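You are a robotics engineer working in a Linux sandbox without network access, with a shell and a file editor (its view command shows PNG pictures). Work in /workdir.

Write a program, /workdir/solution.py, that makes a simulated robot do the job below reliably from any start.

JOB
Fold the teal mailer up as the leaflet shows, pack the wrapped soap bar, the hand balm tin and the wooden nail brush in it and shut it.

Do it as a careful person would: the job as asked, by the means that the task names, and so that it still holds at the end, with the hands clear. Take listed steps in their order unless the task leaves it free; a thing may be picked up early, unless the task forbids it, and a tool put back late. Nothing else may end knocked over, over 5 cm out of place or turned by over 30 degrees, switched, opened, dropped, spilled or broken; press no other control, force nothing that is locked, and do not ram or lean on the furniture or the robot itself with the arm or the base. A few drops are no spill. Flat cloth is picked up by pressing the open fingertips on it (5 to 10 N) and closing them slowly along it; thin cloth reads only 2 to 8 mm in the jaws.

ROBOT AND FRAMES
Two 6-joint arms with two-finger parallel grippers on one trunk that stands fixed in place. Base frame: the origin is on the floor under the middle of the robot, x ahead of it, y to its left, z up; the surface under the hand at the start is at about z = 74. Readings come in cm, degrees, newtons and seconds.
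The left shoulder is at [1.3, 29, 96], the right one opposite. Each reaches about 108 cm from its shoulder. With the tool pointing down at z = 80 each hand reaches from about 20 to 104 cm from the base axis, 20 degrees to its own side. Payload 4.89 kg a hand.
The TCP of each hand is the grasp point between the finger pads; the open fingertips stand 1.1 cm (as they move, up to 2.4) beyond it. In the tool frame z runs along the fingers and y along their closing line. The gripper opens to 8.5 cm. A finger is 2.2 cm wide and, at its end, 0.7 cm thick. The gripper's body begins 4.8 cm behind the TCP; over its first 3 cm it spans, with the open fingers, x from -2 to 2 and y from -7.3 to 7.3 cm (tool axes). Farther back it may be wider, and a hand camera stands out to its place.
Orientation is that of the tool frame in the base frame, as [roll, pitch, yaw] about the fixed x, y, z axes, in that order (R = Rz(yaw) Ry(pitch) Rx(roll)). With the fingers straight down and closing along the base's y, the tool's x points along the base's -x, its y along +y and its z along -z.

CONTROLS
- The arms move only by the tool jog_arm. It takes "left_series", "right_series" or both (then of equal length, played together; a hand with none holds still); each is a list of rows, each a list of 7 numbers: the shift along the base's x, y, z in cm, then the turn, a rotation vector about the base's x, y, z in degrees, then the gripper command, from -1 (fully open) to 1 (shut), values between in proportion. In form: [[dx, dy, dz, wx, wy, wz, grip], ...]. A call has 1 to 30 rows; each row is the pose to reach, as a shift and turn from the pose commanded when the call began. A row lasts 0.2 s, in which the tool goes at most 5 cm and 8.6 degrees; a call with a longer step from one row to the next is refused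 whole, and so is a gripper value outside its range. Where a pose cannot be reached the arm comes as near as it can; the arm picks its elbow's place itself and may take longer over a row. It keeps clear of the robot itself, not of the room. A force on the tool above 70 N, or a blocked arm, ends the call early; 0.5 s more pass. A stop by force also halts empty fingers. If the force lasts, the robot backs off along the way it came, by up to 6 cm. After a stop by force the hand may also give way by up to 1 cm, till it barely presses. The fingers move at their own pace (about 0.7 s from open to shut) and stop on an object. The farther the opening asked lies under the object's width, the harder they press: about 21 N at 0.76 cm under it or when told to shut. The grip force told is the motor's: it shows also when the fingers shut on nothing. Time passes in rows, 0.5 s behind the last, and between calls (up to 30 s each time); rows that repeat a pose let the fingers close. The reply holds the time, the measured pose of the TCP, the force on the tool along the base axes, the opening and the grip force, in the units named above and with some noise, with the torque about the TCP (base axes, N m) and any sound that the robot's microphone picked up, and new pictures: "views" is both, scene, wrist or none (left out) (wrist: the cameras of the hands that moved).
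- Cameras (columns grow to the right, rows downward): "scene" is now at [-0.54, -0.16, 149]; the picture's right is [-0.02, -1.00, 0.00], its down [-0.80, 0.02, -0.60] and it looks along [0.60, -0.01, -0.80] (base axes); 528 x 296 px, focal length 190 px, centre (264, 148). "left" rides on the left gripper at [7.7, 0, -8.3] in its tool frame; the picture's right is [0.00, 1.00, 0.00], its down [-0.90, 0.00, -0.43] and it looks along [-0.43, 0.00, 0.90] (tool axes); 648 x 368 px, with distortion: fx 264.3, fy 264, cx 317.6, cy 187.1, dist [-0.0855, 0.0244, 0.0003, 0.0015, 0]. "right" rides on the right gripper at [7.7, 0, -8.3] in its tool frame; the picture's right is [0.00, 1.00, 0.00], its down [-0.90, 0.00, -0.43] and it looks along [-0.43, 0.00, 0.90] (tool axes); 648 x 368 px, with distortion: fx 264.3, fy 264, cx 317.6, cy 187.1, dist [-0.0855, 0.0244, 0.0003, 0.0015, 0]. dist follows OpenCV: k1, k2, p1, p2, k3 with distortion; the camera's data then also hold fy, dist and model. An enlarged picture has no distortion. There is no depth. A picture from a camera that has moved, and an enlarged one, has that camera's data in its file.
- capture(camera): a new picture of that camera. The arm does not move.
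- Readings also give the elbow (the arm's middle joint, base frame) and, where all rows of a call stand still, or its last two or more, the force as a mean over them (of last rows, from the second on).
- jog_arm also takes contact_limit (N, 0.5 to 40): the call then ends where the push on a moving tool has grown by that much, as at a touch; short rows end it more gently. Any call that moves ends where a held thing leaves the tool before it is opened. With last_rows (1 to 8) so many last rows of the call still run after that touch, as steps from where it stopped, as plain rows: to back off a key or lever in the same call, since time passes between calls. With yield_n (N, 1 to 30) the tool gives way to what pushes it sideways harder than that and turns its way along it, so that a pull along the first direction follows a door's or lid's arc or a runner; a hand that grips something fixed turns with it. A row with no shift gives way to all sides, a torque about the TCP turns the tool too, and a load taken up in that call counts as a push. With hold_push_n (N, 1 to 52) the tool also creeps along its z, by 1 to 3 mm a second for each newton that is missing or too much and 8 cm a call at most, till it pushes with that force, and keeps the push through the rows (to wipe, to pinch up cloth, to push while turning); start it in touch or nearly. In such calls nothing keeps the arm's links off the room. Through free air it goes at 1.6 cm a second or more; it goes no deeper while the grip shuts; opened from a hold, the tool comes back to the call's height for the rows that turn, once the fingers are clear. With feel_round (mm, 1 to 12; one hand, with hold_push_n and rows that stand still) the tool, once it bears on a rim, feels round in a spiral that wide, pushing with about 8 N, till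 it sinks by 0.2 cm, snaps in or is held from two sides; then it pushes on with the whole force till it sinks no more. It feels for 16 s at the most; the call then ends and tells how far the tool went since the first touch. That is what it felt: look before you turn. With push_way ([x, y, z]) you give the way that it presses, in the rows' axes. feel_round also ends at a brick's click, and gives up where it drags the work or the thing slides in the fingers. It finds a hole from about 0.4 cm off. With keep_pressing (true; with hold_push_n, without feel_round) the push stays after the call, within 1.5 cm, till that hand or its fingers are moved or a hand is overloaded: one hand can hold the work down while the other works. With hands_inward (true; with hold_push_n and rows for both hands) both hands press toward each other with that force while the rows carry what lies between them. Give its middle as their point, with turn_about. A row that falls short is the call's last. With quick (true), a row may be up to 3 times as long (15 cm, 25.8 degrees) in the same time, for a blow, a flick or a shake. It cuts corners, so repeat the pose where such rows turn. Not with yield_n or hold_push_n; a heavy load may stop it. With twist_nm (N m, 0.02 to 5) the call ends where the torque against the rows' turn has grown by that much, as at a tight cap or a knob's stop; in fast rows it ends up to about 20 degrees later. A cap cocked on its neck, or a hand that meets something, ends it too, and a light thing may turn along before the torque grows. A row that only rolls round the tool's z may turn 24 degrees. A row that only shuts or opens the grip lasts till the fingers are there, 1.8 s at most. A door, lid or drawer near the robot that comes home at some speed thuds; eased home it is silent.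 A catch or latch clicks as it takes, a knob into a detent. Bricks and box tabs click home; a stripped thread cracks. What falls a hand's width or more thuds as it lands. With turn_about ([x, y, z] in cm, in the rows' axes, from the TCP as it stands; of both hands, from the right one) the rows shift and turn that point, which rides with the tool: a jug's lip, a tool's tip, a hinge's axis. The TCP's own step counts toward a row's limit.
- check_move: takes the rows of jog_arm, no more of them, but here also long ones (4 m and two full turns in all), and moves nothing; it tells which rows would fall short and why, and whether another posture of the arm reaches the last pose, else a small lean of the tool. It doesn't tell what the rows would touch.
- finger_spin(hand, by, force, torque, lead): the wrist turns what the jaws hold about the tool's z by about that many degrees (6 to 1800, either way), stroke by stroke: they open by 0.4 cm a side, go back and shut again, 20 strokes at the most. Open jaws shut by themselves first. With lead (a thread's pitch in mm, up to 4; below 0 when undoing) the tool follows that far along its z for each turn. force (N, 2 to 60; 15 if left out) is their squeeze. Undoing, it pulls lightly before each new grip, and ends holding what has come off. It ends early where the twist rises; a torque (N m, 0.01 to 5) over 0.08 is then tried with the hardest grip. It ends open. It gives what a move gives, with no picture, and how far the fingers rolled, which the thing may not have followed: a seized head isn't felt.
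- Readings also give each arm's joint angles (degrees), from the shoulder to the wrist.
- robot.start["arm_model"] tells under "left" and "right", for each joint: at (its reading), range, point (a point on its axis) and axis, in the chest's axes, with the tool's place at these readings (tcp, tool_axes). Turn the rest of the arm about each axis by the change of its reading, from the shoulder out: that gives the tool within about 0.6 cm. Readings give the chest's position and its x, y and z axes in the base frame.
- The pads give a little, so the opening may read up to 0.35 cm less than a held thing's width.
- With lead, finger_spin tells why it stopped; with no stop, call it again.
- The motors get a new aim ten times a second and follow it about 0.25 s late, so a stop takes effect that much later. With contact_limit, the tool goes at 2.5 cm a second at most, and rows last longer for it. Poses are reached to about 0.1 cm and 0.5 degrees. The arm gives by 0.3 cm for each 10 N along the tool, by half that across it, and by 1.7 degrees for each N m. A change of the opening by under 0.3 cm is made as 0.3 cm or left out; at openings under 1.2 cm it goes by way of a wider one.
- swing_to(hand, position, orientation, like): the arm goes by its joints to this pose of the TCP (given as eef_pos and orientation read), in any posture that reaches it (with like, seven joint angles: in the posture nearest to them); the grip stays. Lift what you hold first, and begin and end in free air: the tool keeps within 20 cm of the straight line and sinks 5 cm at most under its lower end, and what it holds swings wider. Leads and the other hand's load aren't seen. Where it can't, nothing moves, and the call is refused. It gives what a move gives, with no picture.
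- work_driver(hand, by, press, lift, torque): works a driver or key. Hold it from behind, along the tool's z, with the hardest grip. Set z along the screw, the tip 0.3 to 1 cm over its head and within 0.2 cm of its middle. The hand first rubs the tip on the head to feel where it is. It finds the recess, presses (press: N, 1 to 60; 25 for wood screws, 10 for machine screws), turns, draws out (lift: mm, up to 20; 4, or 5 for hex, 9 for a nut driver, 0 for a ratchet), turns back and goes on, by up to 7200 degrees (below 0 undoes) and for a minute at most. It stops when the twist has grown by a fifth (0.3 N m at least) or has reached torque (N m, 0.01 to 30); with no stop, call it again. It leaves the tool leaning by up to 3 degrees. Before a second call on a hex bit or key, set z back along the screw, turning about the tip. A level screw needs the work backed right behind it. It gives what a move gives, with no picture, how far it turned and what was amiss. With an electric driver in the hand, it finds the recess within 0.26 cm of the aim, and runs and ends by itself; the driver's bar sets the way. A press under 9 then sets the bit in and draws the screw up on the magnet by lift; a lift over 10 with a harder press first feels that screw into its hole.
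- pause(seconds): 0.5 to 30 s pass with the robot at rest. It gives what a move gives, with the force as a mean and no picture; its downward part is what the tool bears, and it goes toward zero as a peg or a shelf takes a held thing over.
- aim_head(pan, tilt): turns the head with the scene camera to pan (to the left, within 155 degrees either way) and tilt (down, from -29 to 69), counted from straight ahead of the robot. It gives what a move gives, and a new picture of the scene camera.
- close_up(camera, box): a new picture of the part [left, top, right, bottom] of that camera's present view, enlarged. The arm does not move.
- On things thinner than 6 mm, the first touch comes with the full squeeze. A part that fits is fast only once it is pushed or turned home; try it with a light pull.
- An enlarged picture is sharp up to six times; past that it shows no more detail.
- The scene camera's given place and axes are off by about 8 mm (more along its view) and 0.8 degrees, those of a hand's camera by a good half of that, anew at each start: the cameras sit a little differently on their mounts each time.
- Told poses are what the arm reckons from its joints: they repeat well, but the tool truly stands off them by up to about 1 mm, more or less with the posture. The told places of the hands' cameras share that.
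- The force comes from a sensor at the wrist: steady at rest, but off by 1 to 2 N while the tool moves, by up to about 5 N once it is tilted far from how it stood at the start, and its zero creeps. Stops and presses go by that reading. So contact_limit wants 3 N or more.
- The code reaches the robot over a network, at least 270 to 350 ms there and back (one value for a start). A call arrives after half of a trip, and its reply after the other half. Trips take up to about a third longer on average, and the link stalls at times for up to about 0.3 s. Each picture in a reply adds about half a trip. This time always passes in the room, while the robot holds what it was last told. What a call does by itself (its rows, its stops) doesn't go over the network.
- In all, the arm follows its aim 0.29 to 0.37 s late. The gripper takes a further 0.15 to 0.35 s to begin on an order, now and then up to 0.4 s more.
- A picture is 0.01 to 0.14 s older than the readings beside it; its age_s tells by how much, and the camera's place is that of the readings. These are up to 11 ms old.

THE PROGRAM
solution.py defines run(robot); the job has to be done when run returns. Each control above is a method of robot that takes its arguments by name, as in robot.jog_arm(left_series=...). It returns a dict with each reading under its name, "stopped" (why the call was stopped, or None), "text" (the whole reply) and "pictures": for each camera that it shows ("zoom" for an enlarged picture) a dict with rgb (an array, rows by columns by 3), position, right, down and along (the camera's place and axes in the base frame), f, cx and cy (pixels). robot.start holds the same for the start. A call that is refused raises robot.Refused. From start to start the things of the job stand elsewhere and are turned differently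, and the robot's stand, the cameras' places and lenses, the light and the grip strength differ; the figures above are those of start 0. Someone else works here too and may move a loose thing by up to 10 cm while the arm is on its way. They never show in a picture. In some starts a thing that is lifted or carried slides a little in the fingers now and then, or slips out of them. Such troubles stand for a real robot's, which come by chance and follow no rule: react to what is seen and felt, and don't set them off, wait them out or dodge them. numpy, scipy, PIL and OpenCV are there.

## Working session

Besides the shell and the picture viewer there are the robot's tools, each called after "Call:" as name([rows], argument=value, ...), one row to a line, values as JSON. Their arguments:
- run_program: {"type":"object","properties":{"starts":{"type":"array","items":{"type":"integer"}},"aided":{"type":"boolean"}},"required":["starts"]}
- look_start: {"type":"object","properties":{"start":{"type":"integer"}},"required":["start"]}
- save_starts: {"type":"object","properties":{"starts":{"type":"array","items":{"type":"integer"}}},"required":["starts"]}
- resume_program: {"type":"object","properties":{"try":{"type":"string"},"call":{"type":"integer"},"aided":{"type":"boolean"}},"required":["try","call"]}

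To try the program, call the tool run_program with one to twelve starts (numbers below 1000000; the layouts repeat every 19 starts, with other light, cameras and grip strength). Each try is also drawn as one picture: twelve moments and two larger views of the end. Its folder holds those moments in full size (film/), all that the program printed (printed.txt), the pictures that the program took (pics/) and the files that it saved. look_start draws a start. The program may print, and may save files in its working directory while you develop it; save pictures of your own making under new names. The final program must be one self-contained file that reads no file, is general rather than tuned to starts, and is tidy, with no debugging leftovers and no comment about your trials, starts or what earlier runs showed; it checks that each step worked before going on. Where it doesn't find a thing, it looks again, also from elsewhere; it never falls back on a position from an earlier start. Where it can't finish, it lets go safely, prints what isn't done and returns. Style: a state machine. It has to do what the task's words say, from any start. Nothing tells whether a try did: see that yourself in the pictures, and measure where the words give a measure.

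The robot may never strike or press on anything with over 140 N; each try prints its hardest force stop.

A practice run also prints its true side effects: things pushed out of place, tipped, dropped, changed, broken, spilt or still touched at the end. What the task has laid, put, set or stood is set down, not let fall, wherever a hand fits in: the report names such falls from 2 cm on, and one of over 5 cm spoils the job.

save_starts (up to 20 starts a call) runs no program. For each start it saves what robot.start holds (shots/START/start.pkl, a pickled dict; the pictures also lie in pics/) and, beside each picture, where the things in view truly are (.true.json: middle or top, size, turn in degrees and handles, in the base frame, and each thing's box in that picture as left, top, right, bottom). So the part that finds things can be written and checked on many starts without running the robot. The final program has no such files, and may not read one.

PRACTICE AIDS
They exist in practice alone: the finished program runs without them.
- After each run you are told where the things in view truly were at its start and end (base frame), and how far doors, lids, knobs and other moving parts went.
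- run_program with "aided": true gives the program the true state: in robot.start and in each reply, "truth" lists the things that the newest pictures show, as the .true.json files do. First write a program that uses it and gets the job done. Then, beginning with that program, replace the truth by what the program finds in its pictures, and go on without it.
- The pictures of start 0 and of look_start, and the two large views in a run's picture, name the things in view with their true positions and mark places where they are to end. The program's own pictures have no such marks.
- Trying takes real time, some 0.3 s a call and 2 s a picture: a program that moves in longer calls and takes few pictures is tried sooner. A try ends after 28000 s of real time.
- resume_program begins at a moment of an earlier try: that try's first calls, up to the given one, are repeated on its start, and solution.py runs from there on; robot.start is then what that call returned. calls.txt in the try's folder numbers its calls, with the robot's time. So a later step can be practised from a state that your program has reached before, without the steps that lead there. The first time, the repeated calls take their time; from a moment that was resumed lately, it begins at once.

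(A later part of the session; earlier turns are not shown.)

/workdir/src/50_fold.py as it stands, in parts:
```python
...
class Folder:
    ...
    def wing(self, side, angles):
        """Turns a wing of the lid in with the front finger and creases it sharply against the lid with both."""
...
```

Call:
run_program(starts=[0,3,4,6,8,9,10,11], aided=true)

```text
start 0: the program ran to its end; ended at 1028 s after 374 calls; force stops 0; side effects: none; picture: runs/066_start0/film.png
truly, at the start (base frame, cm): teal mailer middle [56.9, -6.1, 74.1], turned -69.0 degrees; wrapped soap bar middle [51.0, 24.8, 75.0], turned 14.0 degrees; teal mailer inside top [57.3, -6.0, 74.3], turned -69.0 degrees; hand balm tin middle [54.0, -41.2, 74.9], turned 106.0 degrees; wooden nail brush middle [66.0, -42.3, 75.0], turned -74.0 degrees; teal mailer left back ear middle [61.1, 10.0, 74.1], turned to 0.0 degrees (shut 90.0, open 0.0); teal mailer left lid wing middle [70.9, 12.4, 74.1], turned to 0.0 degrees (shut 90.0, open 0.0); teal mailer back wall middle [66.2, -2.5, 74.1], turned to -0.0 degrees (shut 90.0, open 0.0); teal mailer lid middle [75.2, 1.0, 74.1], turned to -0.0 degrees (shut 90.0, open 0.0); teal mailer left outer wall middle [51.8, 7.0, 74.1], turned to 0.0 degrees (shut 90.0, open 0.0); teal mailer left wall top middle [50.5, 10.3, 74.1], turned to 0.0 degrees (shut 90.0, open 0.0); teal mailer left inner wall middle [49.2, 13.6, 74.1], turned to 0.0 degrees (shut 90.0, open 0.0); teal mailer right inner wall middle [64.7, -25.9, 74.1], turned to 0.0 degrees (shut 90.0, open 0.0); teal mailer tuck flap middle [84.0, 4.4, 74.1], turned to -0.0 degrees (shut 90.0, open 0.0); teal mailer right wall top middle [63.4, -22.6, 74.1], turned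 to 0.0 degrees (shut 90.0, open 0.0); teal mailer right front ear middle [52.7, -22.3, 74.1], turned to -0.0 degrees (shut 90.0, open 0.0)
truly, at the end (base frame, cm): teal mailer right wall top middle [54.8, -11.0, 80.6], turned to 93.7 degrees (shut 90.0, open 0.0); teal mailer right outer wall middle [54.8, -11.3, 77.4], turned to 89.6 degrees (shut 90.0, open 0.0); teal mailer right lid wing middle [54.7, -9.7, 78.0], turned to 99.9 degrees (shut 90.0, open 0.0); teal mailer right inner wall middle [54.8, -10.6, 77.4], turned to 85.7 degrees (shut 90.0, open 0.0); teal mailer left wall top middle [53.9, 10.0, 80.6], turned to 93.7 degrees (shut 90.0, open 0.0); teal mailer left outer wall middle [53.9, 10.4, 77.4], turned to 89.6 degrees (shut 90.0, open 0.0); teal mailer left inner wall middle [53.9, 9.7, 77.4], turned to 85.7 degrees (shut 90.0, open 0.0); teal mailer left lid wing middle [53.9, 8.8, 78.0], turned to 98.7 degrees (shut 90.0, open 0.0); teal mailer lid middle [54.4, -0.5, 80.4], turned to 90.9 degrees (shut 90.0, open 0.0); teal mailer front wall middle [47.7, -0.8, 77.4], turned to 89.2 degrees (shut 90.0, open 0.0); teal mailer tuck flap middle [48.0, -0.8, 77.3], turned to 88.7 degrees (shut 90.0, open 0.0)
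truly, parts that move: teal mailer left back ear turns from 90 (shut) to 0 (open) degrees: 0 at the start, -45.4 to 153.7 on the way, 89.6 at the end; teal mailer left lid wing turns from 90 (shut) to 0 (open) degrees: 0 at the start, -15.4 to 168.5 on the way, 98.7 at the end; teal mailer back wall turns from 90 (shut) to 0 (open) degrees: -0 at the start, -0 to 152.7 on the way, 89.8 at the end; teal mailer lid turns from 90 (shut) to 0 (open) degrees: -0 at the start, -4.9 to 90.9 on the way, 90.9 at the end; teal mailer left outer wall turns from 90 (shut) to 0 (open) degrees: 0 at the start, 0 to 92.7 on the way, 89.6 at the end; teal mailer left wall top turns from 90 (shut) to 0 (open) degrees: 0 at the start, 0 to 99.4 on the way, 93.7 at the end; teal mailer left inner wall turns from 90 (shut) to 0 (open) degrees: 0 at the start, 0 to 109.3 on the way, 85.7 at the end; teal mailer right inner wall turns from 90 (shut) to 0 (open) degrees: 0 at the start, 0 to 108.7 on the way, 85.7 at the end

start 3: the program ran to its end; ended at 1059 s after 375 calls; force stops 0; side effects: none; picture: runs/066_start3/film.png
truly, at the start (base frame, cm): teal mailer middle [45.2, -0.2, 74.1], turned -95.0 degrees; wrapped soap bar middle [50.9, 33.3, 75.0], turned -112.0 degrees; teal mailer inside top [45.6, -0.2, 74.3], turned -95.0 degrees; hand balm tin middle [45.3, -30.7, 74.9], turned 169.0 degrees; wooden nail brush middle [56.4, -33.4, 75.0], turned 140.0 degrees; leaflet middle [87.3, -34.0, 87.3], turned -90.0 degrees; teal mailer left back ear middle [56.2, 12.4, 74.1], turned to 0.0 degrees (shut 90.0, open 0.0); teal mailer left outer wall middle [46.5, 13.9, 74.1], turned to 0.0 degrees (shut 90.0, open 0.0); teal mailer left wall top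 middle [46.8, 17.4, 74.1], turned to 0.0 degrees (shut 90.0, open 0.0); teal mailer left inner wall middle [47.2, 20.9, 74.1], turned to 0.0 degrees (shut 90.0, open 0.0); teal mailer left lid wing middle [66.0, 10.1, 74.1], turned to 0.0 degrees (shut 90.0, open 0.0); teal mailer back wall middle [55.1, -1.1, 74.1], turned to -0.0 degrees (shut 90.0, open 0.0); teal mailer left front ear middle [36.7, 14.2, 74.1], turned to -0.0 degrees (shut 90.0, open 0.0); teal mailer lid middle [64.8, -2.0, 74.1], turned to -0.0 degrees (shut 90.0, open 0.0); teal mailer front wall middle [35.4, 0.7, 74.1], turned to 0.0 degrees (shut 90.0, open 0.0); teal mailer right lid wing middle [63.8, -14.1, 74.1], turned to 0.0 degrees (shut 90.0, open 0.0)
truly, at the end (base frame, cm): teal mailer right wall top middle [50.8, -8.1, 80.6], turned to 93.4 degrees (shut 90.0, open 0.0); teal mailer left wall top middle [52.5, 12.8, 80.6], turned to 93.3 degrees (shut 90.0, open 0.0); teal mailer right outer wall middle [50.8, -8.5, 77.4], turned to 89.6 degrees (shut 90.0, open 0.0); teal mailer right inner wall middle [50.8, -7.8, 77.4], turned to 86.0 degrees (shut 90.0, open 0.0); teal mailer right lid wing middle [50.9, -6.9, 78.0], turned to 100.8 degrees (shut 90.0, open 0.0); teal mailer left outer wall middle [52.5, 13.2, 77.4], turned to 89.6 degrees (shut 90.0, open 0.0); teal mailer left inner wall middle [52.5, 12.4, 77.4], turned to 86.0 degrees (shut 90.0, open 0.0); teal mailer left lid wing middle [52.4, 11.7, 78.0], turned to 97.6 degrees (shut 90.0, open 0.0); teal mailer lid middle [51.7, 2.3, 80.4], turned to 90.9 degrees (shut 90.0, open 0.0)
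truly, parts that move: teal mailer left back ear turns from 90 (shut) to 0 (open) degrees: 0 at the start, -45.5 to 154.1 on the way, 89.6 at the end; teal mailer left outer wall turns from 90 (shut) to 0 (open) degrees: 0 at the start, 0 to 92.5 on the way, 89.6 at the end; teal mailer left wall top turns from 90 (shut) to 0 (open) degrees: 0 at the start, 0 to 98.9 on the way, 93.3 at the end; teal mailer left inner wall turns from 90 (shut) to 0 (open) degrees: 0 at the start, 0 to 108.9 on the way, 86 at the end; teal mailer left lid wing turns from 90 (shut) to 0 (open) degrees: 0 at the start, -13.9 to 171.4 on the way, 97.6 at the end; teal mailer back wall turns from 90 (shut) to 0 (open) degrees: -0 at the start, -0 to 152.7 on the way, 90.2 at the end; teal mailer left front ear turns from 90 (shut) to 0 (open) degrees: -0 at the start, -32.9 to 157.3 on the way, 89.6 at the end; teal mailer lid turns from 90 (shut) to 0 (open) degrees: -0 at the start, -3.6 to 90.9 on the way, 90.9 at the end

start 4: the program ran to its end; ended at 1096 s after 413 calls; force stops 0; side effects: none; picture: runs/066_start4/film.png
truly, at the start (base frame, cm): teal mailer middle [60.4, 9.9, 74.1], turned -116.0 degrees; wrapped soap bar middle [73.0, 40.6, 75.0], turned -151.0 degrees; teal mailer inside top [60.8, 9.8, 74.3], turned -116.0 degrees; hand balm tin middle [58.2, -31.1, 74.9], turned -122.0 degrees; wooden nail brush middle [66.4, -17.9, 75.0], turned -105.0 degrees; teal mailer left inner wall middle [69.8, 28.9, 74.1], turned to 0.0 degrees (shut 90.0, open 0.0); teal mailer left wall top middle [68.2, 25.8, 74.1], turned to 0.0 degrees (shut 90.0, open 0.0); teal mailer left outer wall middle [66.6, 22.6, 74.1], turned to 0.0 degrees (shut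 90.0, open 0.0); teal mailer left front ear middle [57.6, 26.4, 74.1], turned to -0.0 degrees (shut 90.0, open 0.0); teal mailer right inner wall middle [51.0, -9.1, 74.1], turned to 0.0 degrees (shut 90.0, open 0.0); teal mailer right back ear middle [63.2, -6.5, 74.1], turned to 0.0 degrees (shut 90.0, open 0.0); teal mailer right wall top middle [52.6, -5.9, 74.1], turned to 0.0 degrees (shut 90.0, open 0.0); teal mailer left back ear middle [75.1, 17.7, 74.1], turned to 0.0 degrees (shut 90.0, open 0.0); teal mailer right lid wing middle [72.7, -9.7, 74.1], turned to 0.0 degrees (shut 90.0, open 0.0); teal mailer right outer wall middle [54.1, -2.7, 74.1], turned to 0.0 degrees (shut 90.0, open 0.0); teal mailer front wall middle [51.5, 14.3, 74.1], turned to 0.0 degrees (shut 90.0, open 0.0)
truly, at the end (base frame, cm): teal mailer middle [58.4, 14.9, 74.1], turned -94.0 degrees; teal mailer left wall top middle [59.1, 25.3, 80.6], turned to 93.4 degrees (shut 90.0, open 0.0); teal mailer left lid wing middle [59.0, 24.1, 78.0], turned to 99.2 degrees (shut 90.0, open 0.0); teal mailer left outer wall middle [59.1, 25.7, 77.4], turned to 89.6 degrees (shut 90.0, open 0.0); teal mailer left inner wall middle [59.1, 25.0, 77.4], turned to 86.0 degrees (shut 90.0, open 0.0); teal mailer front wall middle [51.7, 15.3, 77.4], turned to 89.3 degrees (shut 90.0, open 0.0); teal mailer tuck flap middle [52.0, 15.3, 77.3], turned to 88.7 degrees (shut 90.0, open 0.0); teal mailer lid middle [58.4, 14.9, 80.4], turned to 90.9 degrees (shut 90.0, open 0.0); teal mailer back wall middle [64.9, 14.4, 77.4], turned to 91.1 degrees (shut 90.0, open 0.0)
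truly, parts that move: teal mailer left inner wall turns from 90 (shut) to 0 (open) degrees: 0 at the start, 0 to 109.7 on the way, 86 at the end; teal mailer left wall top turns from 90 (shut) to 0 (open) degrees: 0 at the start, 0 to 98.4 on the way, 93.4 at the end; teal mailer left outer wall turns from 90 (shut) to 0 (open) degrees: 0 at the start, 0 to 93.1 on the way, 89.6 at the end; teal mailer left front ear turns from 90 (shut) to 0 (open) degrees: -0 at the start, -28.5 to 157.3 on the way, 89.6 at the end; teal mailer right inner wall turns from 90 (shut) to 0 (open) degrees: 0 at the start, 0 to 108.7 on the way, 86.2 at the end; teal mailer right back ear turns from 90 (shut) to 0 (open) degrees: 0 at the start, -42.6 to 153.8 on the way, 89.6 at the end; teal mailer right wall top turns from 90 (shut) to 0 (open) degrees: 0 at the start, -0.3 to 99.4 on the way, 93.2 at the end; teal mailer left back ear turns from 90 (shut) to 0 (open) degrees: 0 at the start, -42.6 to 154 on the way, 89.6 at the end

start 6: the program ran to its end; ended at 1007 s after 372 calls; force stops 0; side effects: none; picture: runs/066_start6/film.png
truly, at the start (base frame, cm): teal mailer middle [66.9, 13.7, 74.1], turned -77.0 degrees; wrapped soap bar middle [47.6, 39.0, 75.0], turned -57.0 degrees; teal mailer inside top [67.3, 13.8, 74.3], turned -77.0 degrees; hand balm tin middle [70.2, -31.5, 74.9], turned 14.0 degrees; wooden nail brush middle [55.1, -15.2, 75.0], turned 150.0 degrees; teal mailer left wall top middle [62.9, 31.0, 74.1], turned to 0.0 degrees (shut 90.0, open 0.0); teal mailer left front ear middle [54.4, 24.7, 74.1], turned to -0.0 degrees (shut 90.0, open 0.0); teal mailer left inner wall middle [62.1, 34.4, 74.1], turned to 0.0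 degrees (shut 90.0, open 0.0); teal mailer left outer wall middle [63.8, 27.5, 74.1], turned to 0.0 degrees (shut 90.0, open 0.0); teal mailer left back ear middle [73.4, 29.1, 74.1], turned to 0.0 degrees (shut 90.0, open 0.0); teal mailer front wall middle [57.3, 11.5, 74.1], turned to 0.0 degrees (shut 90.0, open 0.0); teal mailer right inner wall middle [71.7, -6.9, 74.1], turned to 0.0 degrees (shut 90.0, open 0.0); teal mailer back wall middle [76.6, 16.0, 74.1], turned to -0.0 degrees (shut 90.0, open 0.0); teal mailer right wall top middle [70.9, -3.5, 74.1], turned to 0.0 degrees (shut 90.0, open 0.0); teal mailer right front ear middle [60.5, -1.6, 74.1], turned to -0.0 degrees (shut 90.0, open 0.0); teal mailer left lid wing middle [83.5, 30.0, 74.1], turned to 0.0 degrees (shut 90.0, open 0.0)
truly, at the end (base frame, cm): teal mailer left wall top middle [60.1, 15.4, 80.6], turned to 91.7 degrees (shut 90.0, open 0.0); teal mailer right wall top middle [59.9, -5.6, 80.6], turned to 92.8 degrees (shut 90.0, open 0.0); teal mailer left outer wall middle [60.1, 15.7, 77.4], turned to 89.6 degrees (shut 90.0, open 0.0); teal mailer left lid wing middle [60.0, 14.3, 78.0], turned to 96.9 degrees (shut 90.0, open 0.0); teal mailer left inner wall middle [60.1, 15.0, 77.4], turned to 87.6 degrees (shut 90.0, open 0.0); teal mailer right outer wall middle [59.9, -6.0, 77.4], turned to 89.6 degrees (shut 90.0, open 0.0); teal mailer right inner wall middle [59.9, -5.3, 77.4], turned to 86.6 degrees (shut 90.0, open 0.0); teal mailer right lid wing middle [59.9, -4.4, 78.0], turned to 100.9 degrees (shut 90.0, open 0.0)
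truly, parts that move: teal mailer left wall top turns from 90 (shut) to 0 (open) degrees: 0 at the start, 0 to 99.6 on the way, 91.7 at the end; teal mailer left front ear turns from 90 (shut) to 0 (open) degrees: -0 at the start, -42.7 to 156.5 on the way, 89.6 at the end; teal mailer left inner wall turns from 90 (shut) to 0 (open) degrees: 0 at the start, -0.1 to 109.9 on the way, 87.6 at the end; teal mailer left outer wall turns from 90 (shut) to 0 (open) degrees: 0 at the start, 0 to 92.4 on the way, 89.6 at the end; teal mailer left back ear turns from 90 (shut) to 0 (open) degrees: 0 at the start, -43.6 to 153.6 on the way, 89.6 at the end; teal mailer front wall turns from 90 (shut) to 0 (open) degrees: 0 at the start, 0 to 150.7 on the way, 89.2 at the end; teal mailer right inner wall turns from 90 (shut) to 0 (open) degrees: 0 at the start, 0 to 110.1 on the way, 86.6 at the end; teal mailer back wall turns from 90 (shut) to 0 (open) degrees: -0 at the start, -0 to 152.3 on the way, 89.8 at the end

start 8: the program ran to its end; ended at 1061 s after 375 calls; force stops 0; side effects: none; picture: runs/066_start8/film.png
truly, at the start (base frame, cm): teal mailer middle [68.9, 13.9, 74.1], turned -150.0 degrees; wrapped soap bar middle [61.9, 46.9, 75.0], turned -61.0 degrees; teal mailer inside top [69.2, 13.6, 74.3], turned -150.0 degrees; hand balm tin middle [70.8, -24.3, 74.9], turned -100.0 degrees; wooden nail brush middle [53.2, -24.5, 75.0], turned -161.0 degrees; teal mailer front wall middle [64.0, 22.4, 74.1], turned to 0.0 degrees (shut 90.0, open 0.0); teal mailer left front ear middle [75.7, 29.1, 74.1], turned to -0.0 degrees (shut 90.0, open 0.0); teal mailer right front ear middle [52.4, 15.6, 74.1], turned to -0.0 degrees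 (shut 90.0, open 0.0); teal mailer right lid wing middle [68.4, -9.3, 74.1], turned to 0.0 degrees (shut 90.0, open 0.0); teal mailer right back ear middle [62.2, -1.3, 74.1], turned to 0.0 degrees (shut 90.0, open 0.0); teal mailer left outer wall middle [81.1, 21.0, 74.1], turned to 0.0 degrees (shut 90.0, open 0.0); teal mailer right inner wall middle [50.6, 3.2, 74.1], turned to 0.0 degrees (shut 90.0, open 0.0); teal mailer left wall top middle [84.2, 22.8, 74.1], turned to 0.0 degrees (shut 90.0, open 0.0); teal mailer right outer wall middle [56.8, 6.8, 74.1], turned to 0.0 degrees (shut 90.0, open 0.0); teal mailer right wall top middle [53.7, 5.0, 74.1], turned to 0.0 degrees (shut 90.0, open 0.0); teal mailer left inner wall middle [87.3, 24.6, 74.1], turned to 0.0 degrees (shut 90.0, open 0.0)
truly, at the end (base frame, cm): teal mailer middle [64.1, 9.2, 74.1], turned -96.0 degrees; teal mailer left wall top middle [65.2, 19.6, 80.6], turned to 91.4 degrees (shut 90.0, open 0.0); teal mailer left outer wall middle [65.2, 20.0, 77.4], turned to 89.6 degrees (shut 90.0, open 0.0); teal mailer left lid wing middle [65.0, 18.5, 78.0], turned to 96.5 degrees (shut 90.0, open 0.0); teal mailer left inner wall middle [65.1, 19.2, 77.4], turned to 87.9 degrees (shut 90.0, open 0.0); teal mailer front wall middle [57.4, 9.8, 77.4], turned to 89.2 degrees (shut 90.0, open 0.0); teal mailer tuck flap middle [57.7, 9.8, 77.3], turned to 88.8 degrees (shut 90.0, open 0.0); teal mailer lid middle [64.1, 9.2, 80.4], turned to 90.9 degrees (shut 90.0, open 0.0)
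truly, parts that move: teal mailer front wall turns from 90 (shut) to 0 (open) degrees: 0 at the start, 0 to 148.5 on the way, 89.2 at the end; teal mailer left front ear turns from 90 (shut) to 0 (open) degrees: -0 at the start, -34 to 157.4 on the way, 89.6 at the end; teal mailer right front ear turns from 90 (shut) to 0 (open) degrees: -0 at the start, -34 to 158.1 on the way, 89.7 at the end; teal mailer right lid wing turns from 90 (shut) to 0 (open) degrees: 0 at the start, -1.3 to 172 on the way, 101.2 at the end; teal mailer right back ear turns from 90 (shut) to 0 (open) degrees: 0 at the start, -48.5 to 156.2 on the way, 89.6 at the end; teal mailer left outer wall turns from 90 (shut) to 0 (open) degrees: 0 at the start, 0 to 93.4 on the way, 89.6 at the end; teal mailer right inner wall turns from 90 (shut) to 0 (open) degrees: 0 at the start, 0 to 108.8 on the way, 85.9 at the end; teal mailer left wall top turns from 90 (shut) to 0 (open) degrees: 0 at the start, 0 to 99.3 on the way, 91.4 at the end

start 9: the program ran to its end; ended at 1021 s after 382 calls; force stops 0; side effects: none; picture: runs/066_start9/film.png
truly, at the start (base frame, cm): teal mailer middle [49.0, -7.1, 74.1], turned -79.0 degrees; wrapped soap bar middle [70.5, 19.6, 75.0], turned -145.0 degrees; teal mailer inside top [49.4, -7.1, 74.3], turned -79.0 degrees; hand balm tin middle [45.6, -38.1, 74.9], turned -62.0 degrees; wooden nail brush middle [60.0, -41.2, 75.0], turned 52.0 degrees; teal mailer right inner wall middle [53.2, -27.9, 74.1], turned to 0.0 degrees (shut 90.0, open 0.0); teal mailer right wall top middle [52.5, -24.5, 74.1], turned to 0.0 degrees (shut 90.0, open 0.0); teal mailer left back ear middle [55.9, 8.0, 74.1], turned to 0.0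 degrees (shut 90.0, open 0.0); teal mailer left wall top middle [45.5, 10.2, 74.1], turned to 0.0 degrees (shut 90.0, open 0.0); teal mailer left inner wall middle [44.8, 13.7, 74.1], turned to 0.0 degrees (shut 90.0, open 0.0); teal mailer left outer wall middle [46.2, 6.7, 74.1], turned to 0.0 degrees (shut 90.0, open 0.0); teal mailer right outer wall middle [51.8, -21.0, 74.1], turned to 0.0 degrees (shut 90.0, open 0.0); teal mailer left lid wing middle [66.0, 8.7, 74.1], turned to 0.0 degrees (shut 90.0, open 0.0); teal mailer right back ear middle [61.3, -18.4, 74.1], turned to 0.0 degrees (shut 90.0, open 0.0); teal mailer right front ear middle [42.1, -22.3, 74.1], turned to -0.0 degrees (shut 90.0, open 0.0); teal mailer back wall middle [58.7, -5.2, 74.1], turned to -0.0 degrees (shut 90.0, open 0.0)
truly, at the end (base frame, cm): teal mailer middle [52.6, 1.3, 74.1], turned -90.0 degrees; teal mailer right wall top middle [52.6, -9.2, 80.6], turned to 93.9 degrees (shut 90.0, open 0.0); teal mailer left wall top middle [52.6, 11.8, 80.6], turned to 93.0 degrees (shut 90.0, open 0.0); teal mailer right outer wall middle [52.6, -9.6, 77.4], turned to 89.6 degrees (shut 90.0, open 0.0); teal mailer right inner wall middle [52.6, -8.8, 77.4], turned to 85.5 degrees (shut 90.0, open 0.0); teal mailer right lid wing middle [52.6, -8.0, 78.0], turned to 99.1 degrees (shut 90.0, open 0.0); teal mailer left outer wall middle [52.6, 12.2, 77.4], turned to 89.6 degrees (shut 90.0, open 0.0); teal mailer left inner wall middle [52.6, 11.4, 77.4], turned to 86.4 degrees (shut 90.0, open 0.0); teal mailer left lid wing middle [52.6, 10.6, 78.0], turned to 99.0 degrees (shut 90.0, open 0.0); teal mailer lid middle [52.6, 1.3, 80.4], turned to 91.0 degrees (shut 90.0,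 open 0.0); teal mailer front wall middle [45.9, 1.3, 77.4], turned to 89.3 degrees (shut 90.0, open 0.0); teal mailer tuck flap middle [46.2, 1.3, 77.3], turned to 88.7 degrees (shut 90.0, open 0.0)
truly, parts that move: teal mailer right inner wall turns from 90 (shut) to 0 (open) degrees: 0 at the start, 0 to 108.6 on the way, 85.5 at the end; teal mailer right wall top turns from 90 (shut) to 0 (open) degrees: 0 at the start, -0.4 to 99.4 on the way, 93.9 at the end; teal mailer left back ear turns from 90 (shut) to 0 (open) degrees: 0 at the start, -45.2 to 152.3 on the way, 89.6 at the end; teal mailer left wall top turns from 90 (shut) to 0 (open) degrees: 0 at the start, 0 to 99.1 on the way, 93 at the end; teal mailer left inner wall turns from 90 (shut) to 0 (open) degrees: 0 at the start, 0 to 108.7 on the way, 86.4 at the end; teal mailer left outer wall turns from 90 (shut) to 0 (open) degrees: 0 at the start, 0 to 93 on the way, 89.6 at the end; teal mailer right outer wall turns from 90 (shut) to 0 (open) degrees: 0 at the start, 0 to 92.9 on the way, 89.6 at the end; teal mailer left lid wing turns from 90 (shut) to 0 (open) degrees: 0 at the start, -19 to 170.3 on the way, 99 at the end

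start 10: the program ran to its end; ended at 1032 s after 374 calls; force stops 0; side effects: none; picture: runs/066_start10/film.png
truly, at the start (base frame, cm): teal mailer middle [47.4, -5.9, 74.1], turned -78.0 degrees; wrapped soap bar middle [49.8, 30.2, 75.0], turned -29.0 degrees; teal mailer inside top [47.7, -5.9, 74.3], turned -78.0 degrees; hand balm tin middle [41.9, -35.5, 74.9], turned 140.0 degrees; wooden nail brush middle [66.3, -32.0, 75.0], turned 89.0 degrees; teal mailer right inner wall middle [51.6, -26.7, 74.1], turned to 0.0 degrees (shut 90.0, open 0.0); teal mailer right wall top middle [50.9, -23.3, 74.1], turned to 0.0 degrees (shut 90.0, open 0.0); teal mailer left lid wing middle [64.3, 9.9, 74.1], turned to 0.0 degrees (shut 90.0, open 0.0); teal mailer right outer wall middle [50.2, -19.8, 74.1], turned to 0.0 degrees (shut 90.0, open 0.0); teal mailer right front ear middle [40.5, -21.1, 74.1], turned to -0.0 degrees (shut 90.0, open 0.0); teal mailer left back ear middle [54.2, 9.2, 74.1], turned to 0.0 degrees (shut 90.0, open 0.0); teal mailer right back ear middle [59.7, -17.2, 74.1], turned to 0.0 degrees (shut 90.0, open 0.0); teal mailer lid middle [66.6, -2.0, 74.1], turned to -0.0 degrees (shut 90.0, open 0.0); teal mailer tuck flap middle [75.8, -0.1, 74.1], turned to -0.0 degrees (shut 90.0, open 0.0); teal mailer left inner wall middle [43.1, 14.8, 74.1], turned to 0.0 degrees (shut 90.0, open 0.0); teal mailer left wall top middle [43.8, 11.4, 74.1], turned to 0.0 degrees (shut 90.0, open 0.0)
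truly, at the end (base frame, cm): teal mailer right wall top middle [53.1, -9.0, 80.6], turned to 93.6 degrees (shut 90.0, open 0.0); teal mailer left wall top middle [53.2, 12.0, 80.6], turned to 93.4 degrees (shut 90.0, open 0.0); teal mailer right outer wall middle [53.1, -9.3, 77.4], turned to 89.6 degrees (shut 90.0, open 0.0); teal mailer right inner wall middle [53.1, -8.6, 77.4], turned to 85.7 degrees (shut 90.0, open 0.0); teal mailer right lid wing middle [53.1, -7.8, 78.0], turned to 99.3 degrees (shut 90.0, open 0.0); teal mailer left outer wall middle [53.2, 12.4, 77.4], turned to 89.6 degrees (shut 90.0, open 0.0); teal mailer left inner wall middle [53.2, 11.6, 77.4], turned to 86.0 degrees (shut 90.0, open 0.0); teal mailer left lid wing middle [53.1, 10.9, 78.0], turned to 97.4 degrees (shut 90.0, open 0.0); teal mailer lid middle [53.2, 1.5, 80.4], turned to 91.0 degrees (shut 90.0, open 0.0); teal mailer front wall middle [46.4, 1.5, 77.4], turned to 89.3 degrees (shut 90.0, open 0.0); teal mailer tuck flap middle [46.7, 1.5, 77.3], turned to 88.6 degrees (shut 90.0, open 0.0)
truly, parts that move: teal mailer right inner wall turns from 90 (shut) to 0 (open) degrees: 0 at the start, 0 to 108.4 on the way, 85.7 at the end; teal mailer right wall top turns from 90 (shut) to 0 (open) degrees: 0 at the start, -0.3 to 99.5 on the way, 93.6 at the end; teal mailer left lid wing turns from 90 (shut) to 0 (open) degrees: 0 at the start, -15.5 to 169.2 on the way, 97.4 at the end; teal mailer right outer wall turns from 90 (shut) to 0 (open) degrees: 0 at the start, 0 to 92.8 on the way, 89.6 at the end; teal mailer right front ear turns from 90 (shut) to 0 (open) degrees: -0 at the start, -35.7 to 158.2 on the way, 89.6 at the end; teal mailer left back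 ear turns from 90 (shut) to 0 (open) degrees: 0 at the start, -42 to 153.8 on the way, 89.6 at the end; teal mailer right back ear turns from 90 (shut) to 0 (open) degrees: 0 at the start, -42 to 155.2 on the way, 89.6 at the end; teal mailer lid turns from 90 (shut) to 0 (open) degrees: -0 at the start, -3.9 to 91 on the way, 91 at the end

start 11: the program ran to its end; ended at 1136 s after 399 calls; force stops 0; side effects: none; picture: runs/066_start11/film.png
truly, at the start (base frame, cm): teal mailer middle [77.6, 29.4, 74.1], turned -166.0 degrees; wrapped soap bar middle [66.5, 52.9, 75.0], turned -58.0 degrees; teal mailer inside top [77.7, 29.0, 74.3], turned -166.0 degrees; hand balm tin middle [61.7, -15.9, 74.9], turned -72.0 degrees; wooden nail brush middle [80.3, -13.4, 75.0], turned 53.0 degrees; teal mailer right front ear middle [62.2, 35.6, 74.1], turned to -0.0 degrees (shut 90.0, open 0.0); teal mailer right lid wing middle [70.7, 7.3, 74.1], turned to 0.0 degrees (shut 90.0, open 0.0); teal mailer front wall middle [75.2, 39.0, 74.1], turned to 0.0 degrees (shut 90.0, open 0.0); teal mailer right outer wall middle [64.0, 26.0, 74.1], turned to 0.0 degrees (shut 90.0, open 0.0); teal mailer right wall top middle [60.5, 25.1, 74.1], turned to 0.0 degrees (shut 90.0, open 0.0); teal mailer right inner wall middle [57.1, 24.2, 74.1], turned to 0.0 degrees (shut 90.0, open 0.0); teal mailer right back ear middle [66.9, 16.6, 74.1], turned to 0.0 degrees (shut 90.0, open 0.0); teal mailer tuck flap middle [84.7, 1.3, 74.1], turned to -0.0 degrees (shut 90.0, open 0.0); teal mailer lid middle [82.4, 10.4, 74.1], turned to 0.0 degrees (shut 90.0, open 0.0); teal mailer left front ear middle [88.3, 42.2, 74.1], turned to -0.0 degrees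 (shut 90.0, open 0.0); teal mailer back wall middle [80.1, 19.8, 74.1], turned to -0.0 degrees (shut 90.0, open 0.0)
truly, at the end (base frame, cm): teal mailer middle [69.1, 16.6, 74.1], turned -93.0 degrees; teal mailer left wall top middle [69.7, 27.1, 80.6], turned to 92.2 degrees (shut 90.0, open 0.0); teal mailer front wall middle [62.4, 17.0, 77.4], turned to 89.4 degrees (shut 90.0, open 0.0); teal mailer tuck flap middle [62.7, 17.0, 77.3], turned to 88.6 degrees (shut 90.0, open 0.0); teal mailer left lid wing middle [69.7, 26.0, 78.0], turned to 97.1 degrees (shut 90.0, open 0.0); teal mailer left outer wall middle [69.7, 27.4, 77.4], turned to 89.6 degrees (shut 90.0, open 0.0); teal mailer left inner wall middle [69.7, 26.7, 77.4], turned to 87.2 degrees (shut 90.0, open 0.0); teal mailer lid middle [69.1, 16.6, 80.4], turned to 91.0 degrees (shut 90.0, open 0.0)
truly, parts that move: teal mailer right front ear turns from 90 (shut) to 0 (open) degrees: -0 at the start, -33.2 to 157.8 on the way, 89.6 at the end; teal mailer right lid wing turns from 90 (shut) to 0 (open) degrees: 0 at the start, -0.6 to 172 on the way, 101.3 at the end; teal mailer front wall turns from 90 (shut) to 0 (open) degrees: 0 at the start, 0 to 148.4 on the way, 89.4 at the end; teal mailer right outer wall turns from 90 (shut) to 0 (open) degrees: 0 at the start, 0 to 92.5 on the way, 89.6 at the end; teal mailer right wall top turns from 90 (shut) to 0 (open) degrees: 0 at the start, -0.3 to 99.9 on the way, 94.1 at the end; teal mailer right inner wall turns from 90 (shut) to 0 (open) degrees: 0 at the start, 0 to 98.9 on the way, 85.3 at the end; teal mailer right back ear turns from 90 (shut) to 0 (open) degrees: 0 at the start, -38.8 to 155.8 on the way, 89.6 at the end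; teal mailer tuck flap turns from 90 (shut) to 0 (open) degrees: -0 at the start, -0 to 115.1 on the way, 88.6 at the end
```

```bash
cd /workdir && cat > dev/sum.sh <<'E'
#!/bin/bash
# dev/sum.sh RUN : one condensed line per start + last true places of the things
for d in /workdir/runs/$1*; do echo "== $(basename $d)"; f=$d/log.txt; [ -f $f ] || f=$d/printed.txt
grep -v "^    see\|^    item\|held thing left\|survey$\|arrange$\|calibrate$\|gauge$\|peek$\|pack$\|make_room$\|^    \[\|shut$\|finish$" $f | sed 's/^\[[0-9]* t=[0-9]*\] *//; s/folding: //; s/ \+/ /g; s/heard: //; s/ the / /g' | tr '\n' ';' | sed 's/front wall;lid.s raising;back wall;back wall;left wing.s straightening;left ears;right ears;left outer wall;right outer wall;/<WALLS>;/; s/left wing;right wing;tuck flap.s kink;tuck flap;/<FLAPS>;/' | cut -c1-${W:-1200}; echo
[ -f $d/log.txt ] && grep "^    item" $f | tail -3 | sed 's/ \+/ /g' | tr '\n' ';'; echo; done
E
chmod +x dev/sum.sh; dev/sum.sh 066
```

```text
== 066_start0
putting soap bar aside;sliding blank;<WALLS>;squaring;left inner wall;left tabs; # 205 click, click;right inner wall;right tabs; # 229 click, click;<FLAPS>;packing balm tin;pushing balm tin to side;packing soap bar;pushing soap bar to side;packing nail brush;shutting lid;

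 item soap bar [53.31 5. ] 2 true [53.0, 5.1, 75.3] 3.0; item balm tin [57.08 -5.85] 0 true [56.9, -5.7, 75.2] 38.0; item nail brush [53.75 -1.32] 3 true [53.4, -1.2, 75.3] -176.0;
== 066_start10
putting soap bar aside;sliding blank;<WALLS>;squaring;left inner wall;left tabs; # 205 click, click;right inner wall;right tabs; # 230 click, click;<FLAPS>;packing balm tin;pushing balm tin to side;packing soap bar;pushing soap bar to side;packing nail brush;shutting lid;

 item soap bar [52.42 6.89] 0 true [52.1, 7.1, 75.3] 0.0; item balm tin [55.45 -4.01] 0 true [55.3, -3.9, 75.2] 70.0; item nail brush [52.42 0.58] 0 true [52.2, 0.8, 75.3] 0.0;
== 066_start11
sliding blank;sliding blank;sliding blank;sliding blank;<WALLS>;squaring;left inner wall;left tabs; # 212 click, click;right inner wall;setback at 228: inner wall does not come up to outer one;recover;right inner wall; # 242 click, click;right tabs;<FLAPS>;packing balm tin;pushing balm tin to side;packing soap bar;pushing soap bar to side;packing nail brush;shutting lid;

 item soap bar [68.68 22.28] -2 true [68.6, 22.4, 75.3] -2.0; item balm tin [70.98 11.19] 0 true [70.8, 11.2, 75.2] -147.0; item nail brush [68.13 16.28] -3 true [68.0, 16.4, 75.3] -3.0;
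== 066_start3
putting soap bar aside;sliding blank;<WALLS>;squaring;left inner wall;left tabs; # 205 click, click;right inner wall;right tabs; # 230 click, click;<FLAPS>;packing balm tin;pushing balm tin to side;packing soap bar;pushing soap bar to side;packing nail brush;shutting lid;

 item soap bar [51.33 7.91] -5 true [51.2, 8.0, 75.3] -4.0; item balm tin [53.3 -3.25] 0 true [53.2, -3.2, 75.2] 97.0; item nail brush [50.63 2. ] -4 true [50.5, 2.1, 75.3] 176.0;
== 066_start4
sliding blank;sliding blank;putting soap bar aside;<WALLS>;squaring;left inner wall;left tabs; # 212 click, click;right inner wall;right tabs; # 237 click, click;<FLAPS>;packing balm tin;recover;packing balm tin;pushing balm tin to side;packing soap bar;pushing soap bar to side;packing nail brush;recover;packing nail brush;shutting lid;

 item soap bar [58.07 20.25] -3 true [57.8, 20.4, 75.3] 176.0; item balm tin [60.37 9.11] 0 true [60.2, 9.3, 75.2] 118.0; item nail brush [57.71 14.15] -5 true [57.5, 14.3, 75.3] 176.0;
== 066_start6
putting nail brush aside;sliding blank;<WALLS>;squaring;left inner wall;left tabs; # 204 click, click;right inner wall;right tabs; # 228 click, click;<FLAPS>;packing balm tin;pushing balm tin to side;packing soap bar;pushing soap bar to side;packing nail brush;shutting lid;

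 item soap bar [59.26 10.63] 0 true [59.3, 10.6, 75.3] 1.0; item balm tin [62.2 -0.25] 0 true [62.1, -0.3, 75.2] -55.0; item nail brush [59.32 4.75] 0 true [59.2, 4.8, 75.3] 180.0;
== 066_start8
sliding blank;sliding blank;sliding blank;front wall;lid's raising;lid's raising;back wall;left wing's straightening;left ears;right ears;left outer wall;right outer wall;squaring;left inner wall; # 196 click, click;left tabs;right inner wall;right tabs; # 230 click, click;<FLAPS>;packing balm tin;pushing balm tin to side;packing soap bar;pushing soap bar to side;packing nail brush;shutting lid;

 item soap bar [64.16 14.92] -4 true [64.0, 15.0, 75.3] -5.0; item balm tin [65.62 3.84] 0 true [65.6, 3.8, 75.2] -173.0; item nail brush [63.18 9.05] -7 true [63.1, 9.1, 75.3] 174.0;
== 066_start9
putting soap bar aside;sliding blank;<WALLS>;squaring;left inner wall;left tabs; # 205 click, click;right inner wall;right tabs; # 230 click, click;<FLAPS>;packing balm tin;pushing balm tin to side;packing soap bar;pushing soap bar to side;packing nail brush;shutting lid;

 item soap bar None true [51.9, 6.8, 75.3] -180.0; item balm tin [55.15 -4.3 ] 0 true [55.1, -4.1, 75.2] -128.0; item nail brush [52.4 0.33] 0 true [51.9, 0.6, 75.3] 1.0;
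```

```bash
cd /workdir && grep -n -A22 "packing the balm tin" runs/066_start4/log.txt | head -40 | cut -c1-200; echo ......; grep -A14 "packing the nail" runs/066_start4/log.txt | head -30 | cut -c1-200; echo; awk '$1>=306 && $1<=325' runs/066_start4/moves.txt | cut -c1-200
```

```text
73:packing the balm tin
74-    item balm tin [ 58.01 -30.79] 0 true [58.2, -31.1, 74.9] -122.0
75-      # 302 STOP stopped in row 14 (right hand): the held thing left the tool
76-setback at 302: a move ended early: stopped in row 14 (right hand): the held thing left the tool; the commanded pose is now the measured one
77-[302 t=816] recover
78-    see 0.3s [58.24 14.82 74.03 -4.16] d=[-0.06 -0.08  0.08 -0.16] front=90 back=87(89) lid=5(2) tuck=69(67) fearL=90 bearL=90 wingL=101(99) outerL=90 topL=90(93) innerL=90(86) fearR=90 bearR=90 wi
79-[308 t=825] peek
80-    item soap bar None true [76.5, 40.5, 75.0] -150.0
81-    item balm tin None true [52.6, -13.6, 74.9] -169.0
82-    item nail brush None true [66.4, -17.9, 75.0] -105.0
83-[310 t=831] make_room
84-[310 t=831] pack
85:packing the balm tin
86-    item balm tin [ 52.5  -13.38] 0 true [52.6, -13.6, 74.9] -169.0
87-    see 0.3s [58.25 14.81 74.03 -4.11] d=[-0.05 -0.09  0.08 -0.11] front=90 back=87(89) lid=5(2) tuck=69(67) fearL=90 bearL=90 wingL=101(99) outerL=90 topL=90(93) innerL=90(86) fearR=90 bearR=90 wi
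88-[326 t=874] peek
89-    item soap bar None true [76.5, 40.5, 75.0] -150.0
90-    item balm tin [60.19 11.75] 0 true [60.1, 11.9, 75.2] 117.0
91-    item nail brush None true [66.4, -17.9, 75.0] -105.0
92-[328 t=879] make_room
93-pushing the balm tin to the side
94-[333 t=896] peek
95-    item soap bar None true [76.5, 40.5, 75.0] -150.0
96-    item balm tin [60.37  9.06] 0 true [60.2, 9.3, 75.2] 118.0
97-    item nail brush None true [66.4, -17.9, 75.0] -105.0
98-[335 t=898] make_room
99-[335 t=898] pack
100-packing the soap bar
101-    item soap bar [76.76 40.45] 30 true [76.5, 40.5, 75.0] -150.0
102-    see 0.3s [58.25 14.79 74.03 -4.23] d=[-0.05 -0.01  0.08 -0.23] front=91 back=87(89) lid=5(2) tuck=69(67) fearL=90 bearL=90 wingL=101(99) outerL=90 topL=90(93) innerL=90(86) fearR=90 bearR=90 w
103-[351 t=941] peek
104-    item soap bar [57.74 17.53] -4 true [57.6, 17.7, 75.3] 176.0
105-    item balm tin [60.37  9.04] 0 true [60.2, 9.3, 75.2] 118.0
106-    item nail brush None true [66.4, -17.9, 75.0] -105.0
107-[353 t=946] make_room
......
packing the nail brush
    item nail brush [ 66.2  -17.66] 74 true [66.4, -17.9, 75.0] -105.0
      # 368 STOP stopped in row 11 (right hand): the held thing left the tool
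setback at 368: a move ended early: stopped in row 11 (right hand): the held thing left the tool; the commanded pose is now the measured one
[368 t=982] recover
    see 0.3s [58.27 14.79 74.03 -4.12] d=[-0.03 -0.01  0.08 -0.12] front=90 back=87(89) lid=5(2) tuck=69(67) fearL=90 bearL=90 wingL=101(99) outerL=90 topL=90(93) innerL=90(86) fearR=90 bearR=90 wingR
[374 t=992] peek
    item soap bar [58.04 20.32] -4 true [57.8, 20.4, 75.3] 176.0
    item balm tin [60.39  9.1 ] 0 true [60.2, 9.3, 75.2] 118.0
    item nail brush None true [58.5, -11.9, 75.0] -138.0
[376 t=997] make_room
[376 t=997] pack
packing the nail brush
    item nail brush [ 58.57 -11.64] 42 true [58.5, -11.9, 75.0] -138.0
    see 0.3s [58.24 14.79 74.03 -4.22] d=[-0.06 -0.01  0.08 -0.22] front=91 back=87(89) lid=5(2) tuck=69(67) fearL=90 bearL=90 wingL=101(99) outerL=90 topL=90(93) innerL=90(86) fearR=90 bearR=90 wingR
[392 t=1040] peek
    item soap bar [58.07 20.25] -3 true [57.8, 20.4, 75.3] 176.0
    item balm tin [60.37  9.11] 0 true [60.2, 9.3, 75.2] 118.0
    item nail brush [57.71 14.15] -5 true [57.5, 14.3, 75.3] 176.0
[394 t=1045] make_room
[394 t=1045] pack
    see 0.3s [58.25 14.78 74.03 -4.08] d=[-0.05 -0.02  0.08 -0.08] front=91 back=87(89) lid=5(2) tuck=69(67) fearL=90 bearL=90 wingL=101(99) outerL=90 topL=90(93) innerL=90(86) fearR=90 bearR=90 wingR
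[398 t=1050] shut
shutting the lid
    see 0.7s [58.27 14.79 74.03 -4.34] d=[-0.13 -0.11  0.08 -0.34] front=90 back=90 lid=81(91!) tuck=86(89) fearL=90 bearL=90 wingL=101(99) outerL=90 topL=90(93) innerL=90(86) fearR=90 bearR=90 wingR=
[412 t=1090] shut
[412 t=1090] finish

309 jog_arm t=831  | L*(55.3 17.1 105.4) F(-1 0 0) w0.00 | R*(50.4 -11.7 96.4) F(0 -0 0) w0.00  
311 jog_arm t=834  | L*(42.0 37.0 107.4) F(-1 -1 -1) w0.00 | R*(42.0 -30.9 107.5) F(0 -0 -0) w0.00  
313 jog_arm t=838  | L (42.0 37.0 107.5) F(-1 -0 -1) w0.00 | R*(52.1 -13.4 90.1) F(1 -0 0) w8.53  
315 jog_arm t=840  | L (42.0 36.9 107.4) F(-1 -0 -1) w0.00 | R*(52.4 -13.8 78.5) F(0 1 0) w8.53  
316 jog_arm t=842 contact_limit | L (42.0 36.9 107.5) F(-1 0 -1) w0.00 | R*(52.4 -13.8 75.9) F(0 0 0) w8.53  
317 jog_arm t=844  | L (42.0 36.9 107.4) F(-1 -0 -0) w0.00 | R*(52.2 -14.2 76.9) F(0 0 -0) w5.29  
318 jog_arm t=848  | L (42.0 36.9 107.4) F(-1 -0 -0) w0.00 | R*(49.4 -4.6 84.7) F(0 0 -0) w5.29  
319 jog_arm t=861 contact_limit | L (42.0 36.9 107.4) F(-1 -0 -0) w0.00 | R*(59.3 11.9 78.5) F(0 0 0) w5.29  
320 jog_arm t=864 contact_limit | L (42.0 36.9 107.4) F(-1 -0 0) w0.00 | R*(59.4 11.9 77.1) F(0 0 1) w5.29 t hand): the force on the to 
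321 jog_arm t=866  | L (42.0 36.9 107.4) F(-1 -0 -0) w0.00 | R*(59.5 11.9 76.9) F(0 0 1) w5.91  
322 jog_arm t=870  | L (42.0 36.9 107.5) F(-1 0 0) w0.00 | R*(50.2 -11.7 96.5) F(0 -0 -0) w0.00  
323 jog_arm t=874  | L*(59.6 34.0 109.5) F(-2 0 -0) w0.00 | R*(56.8 -4.4 109.5) F(0 0 -1) w0.00  
```

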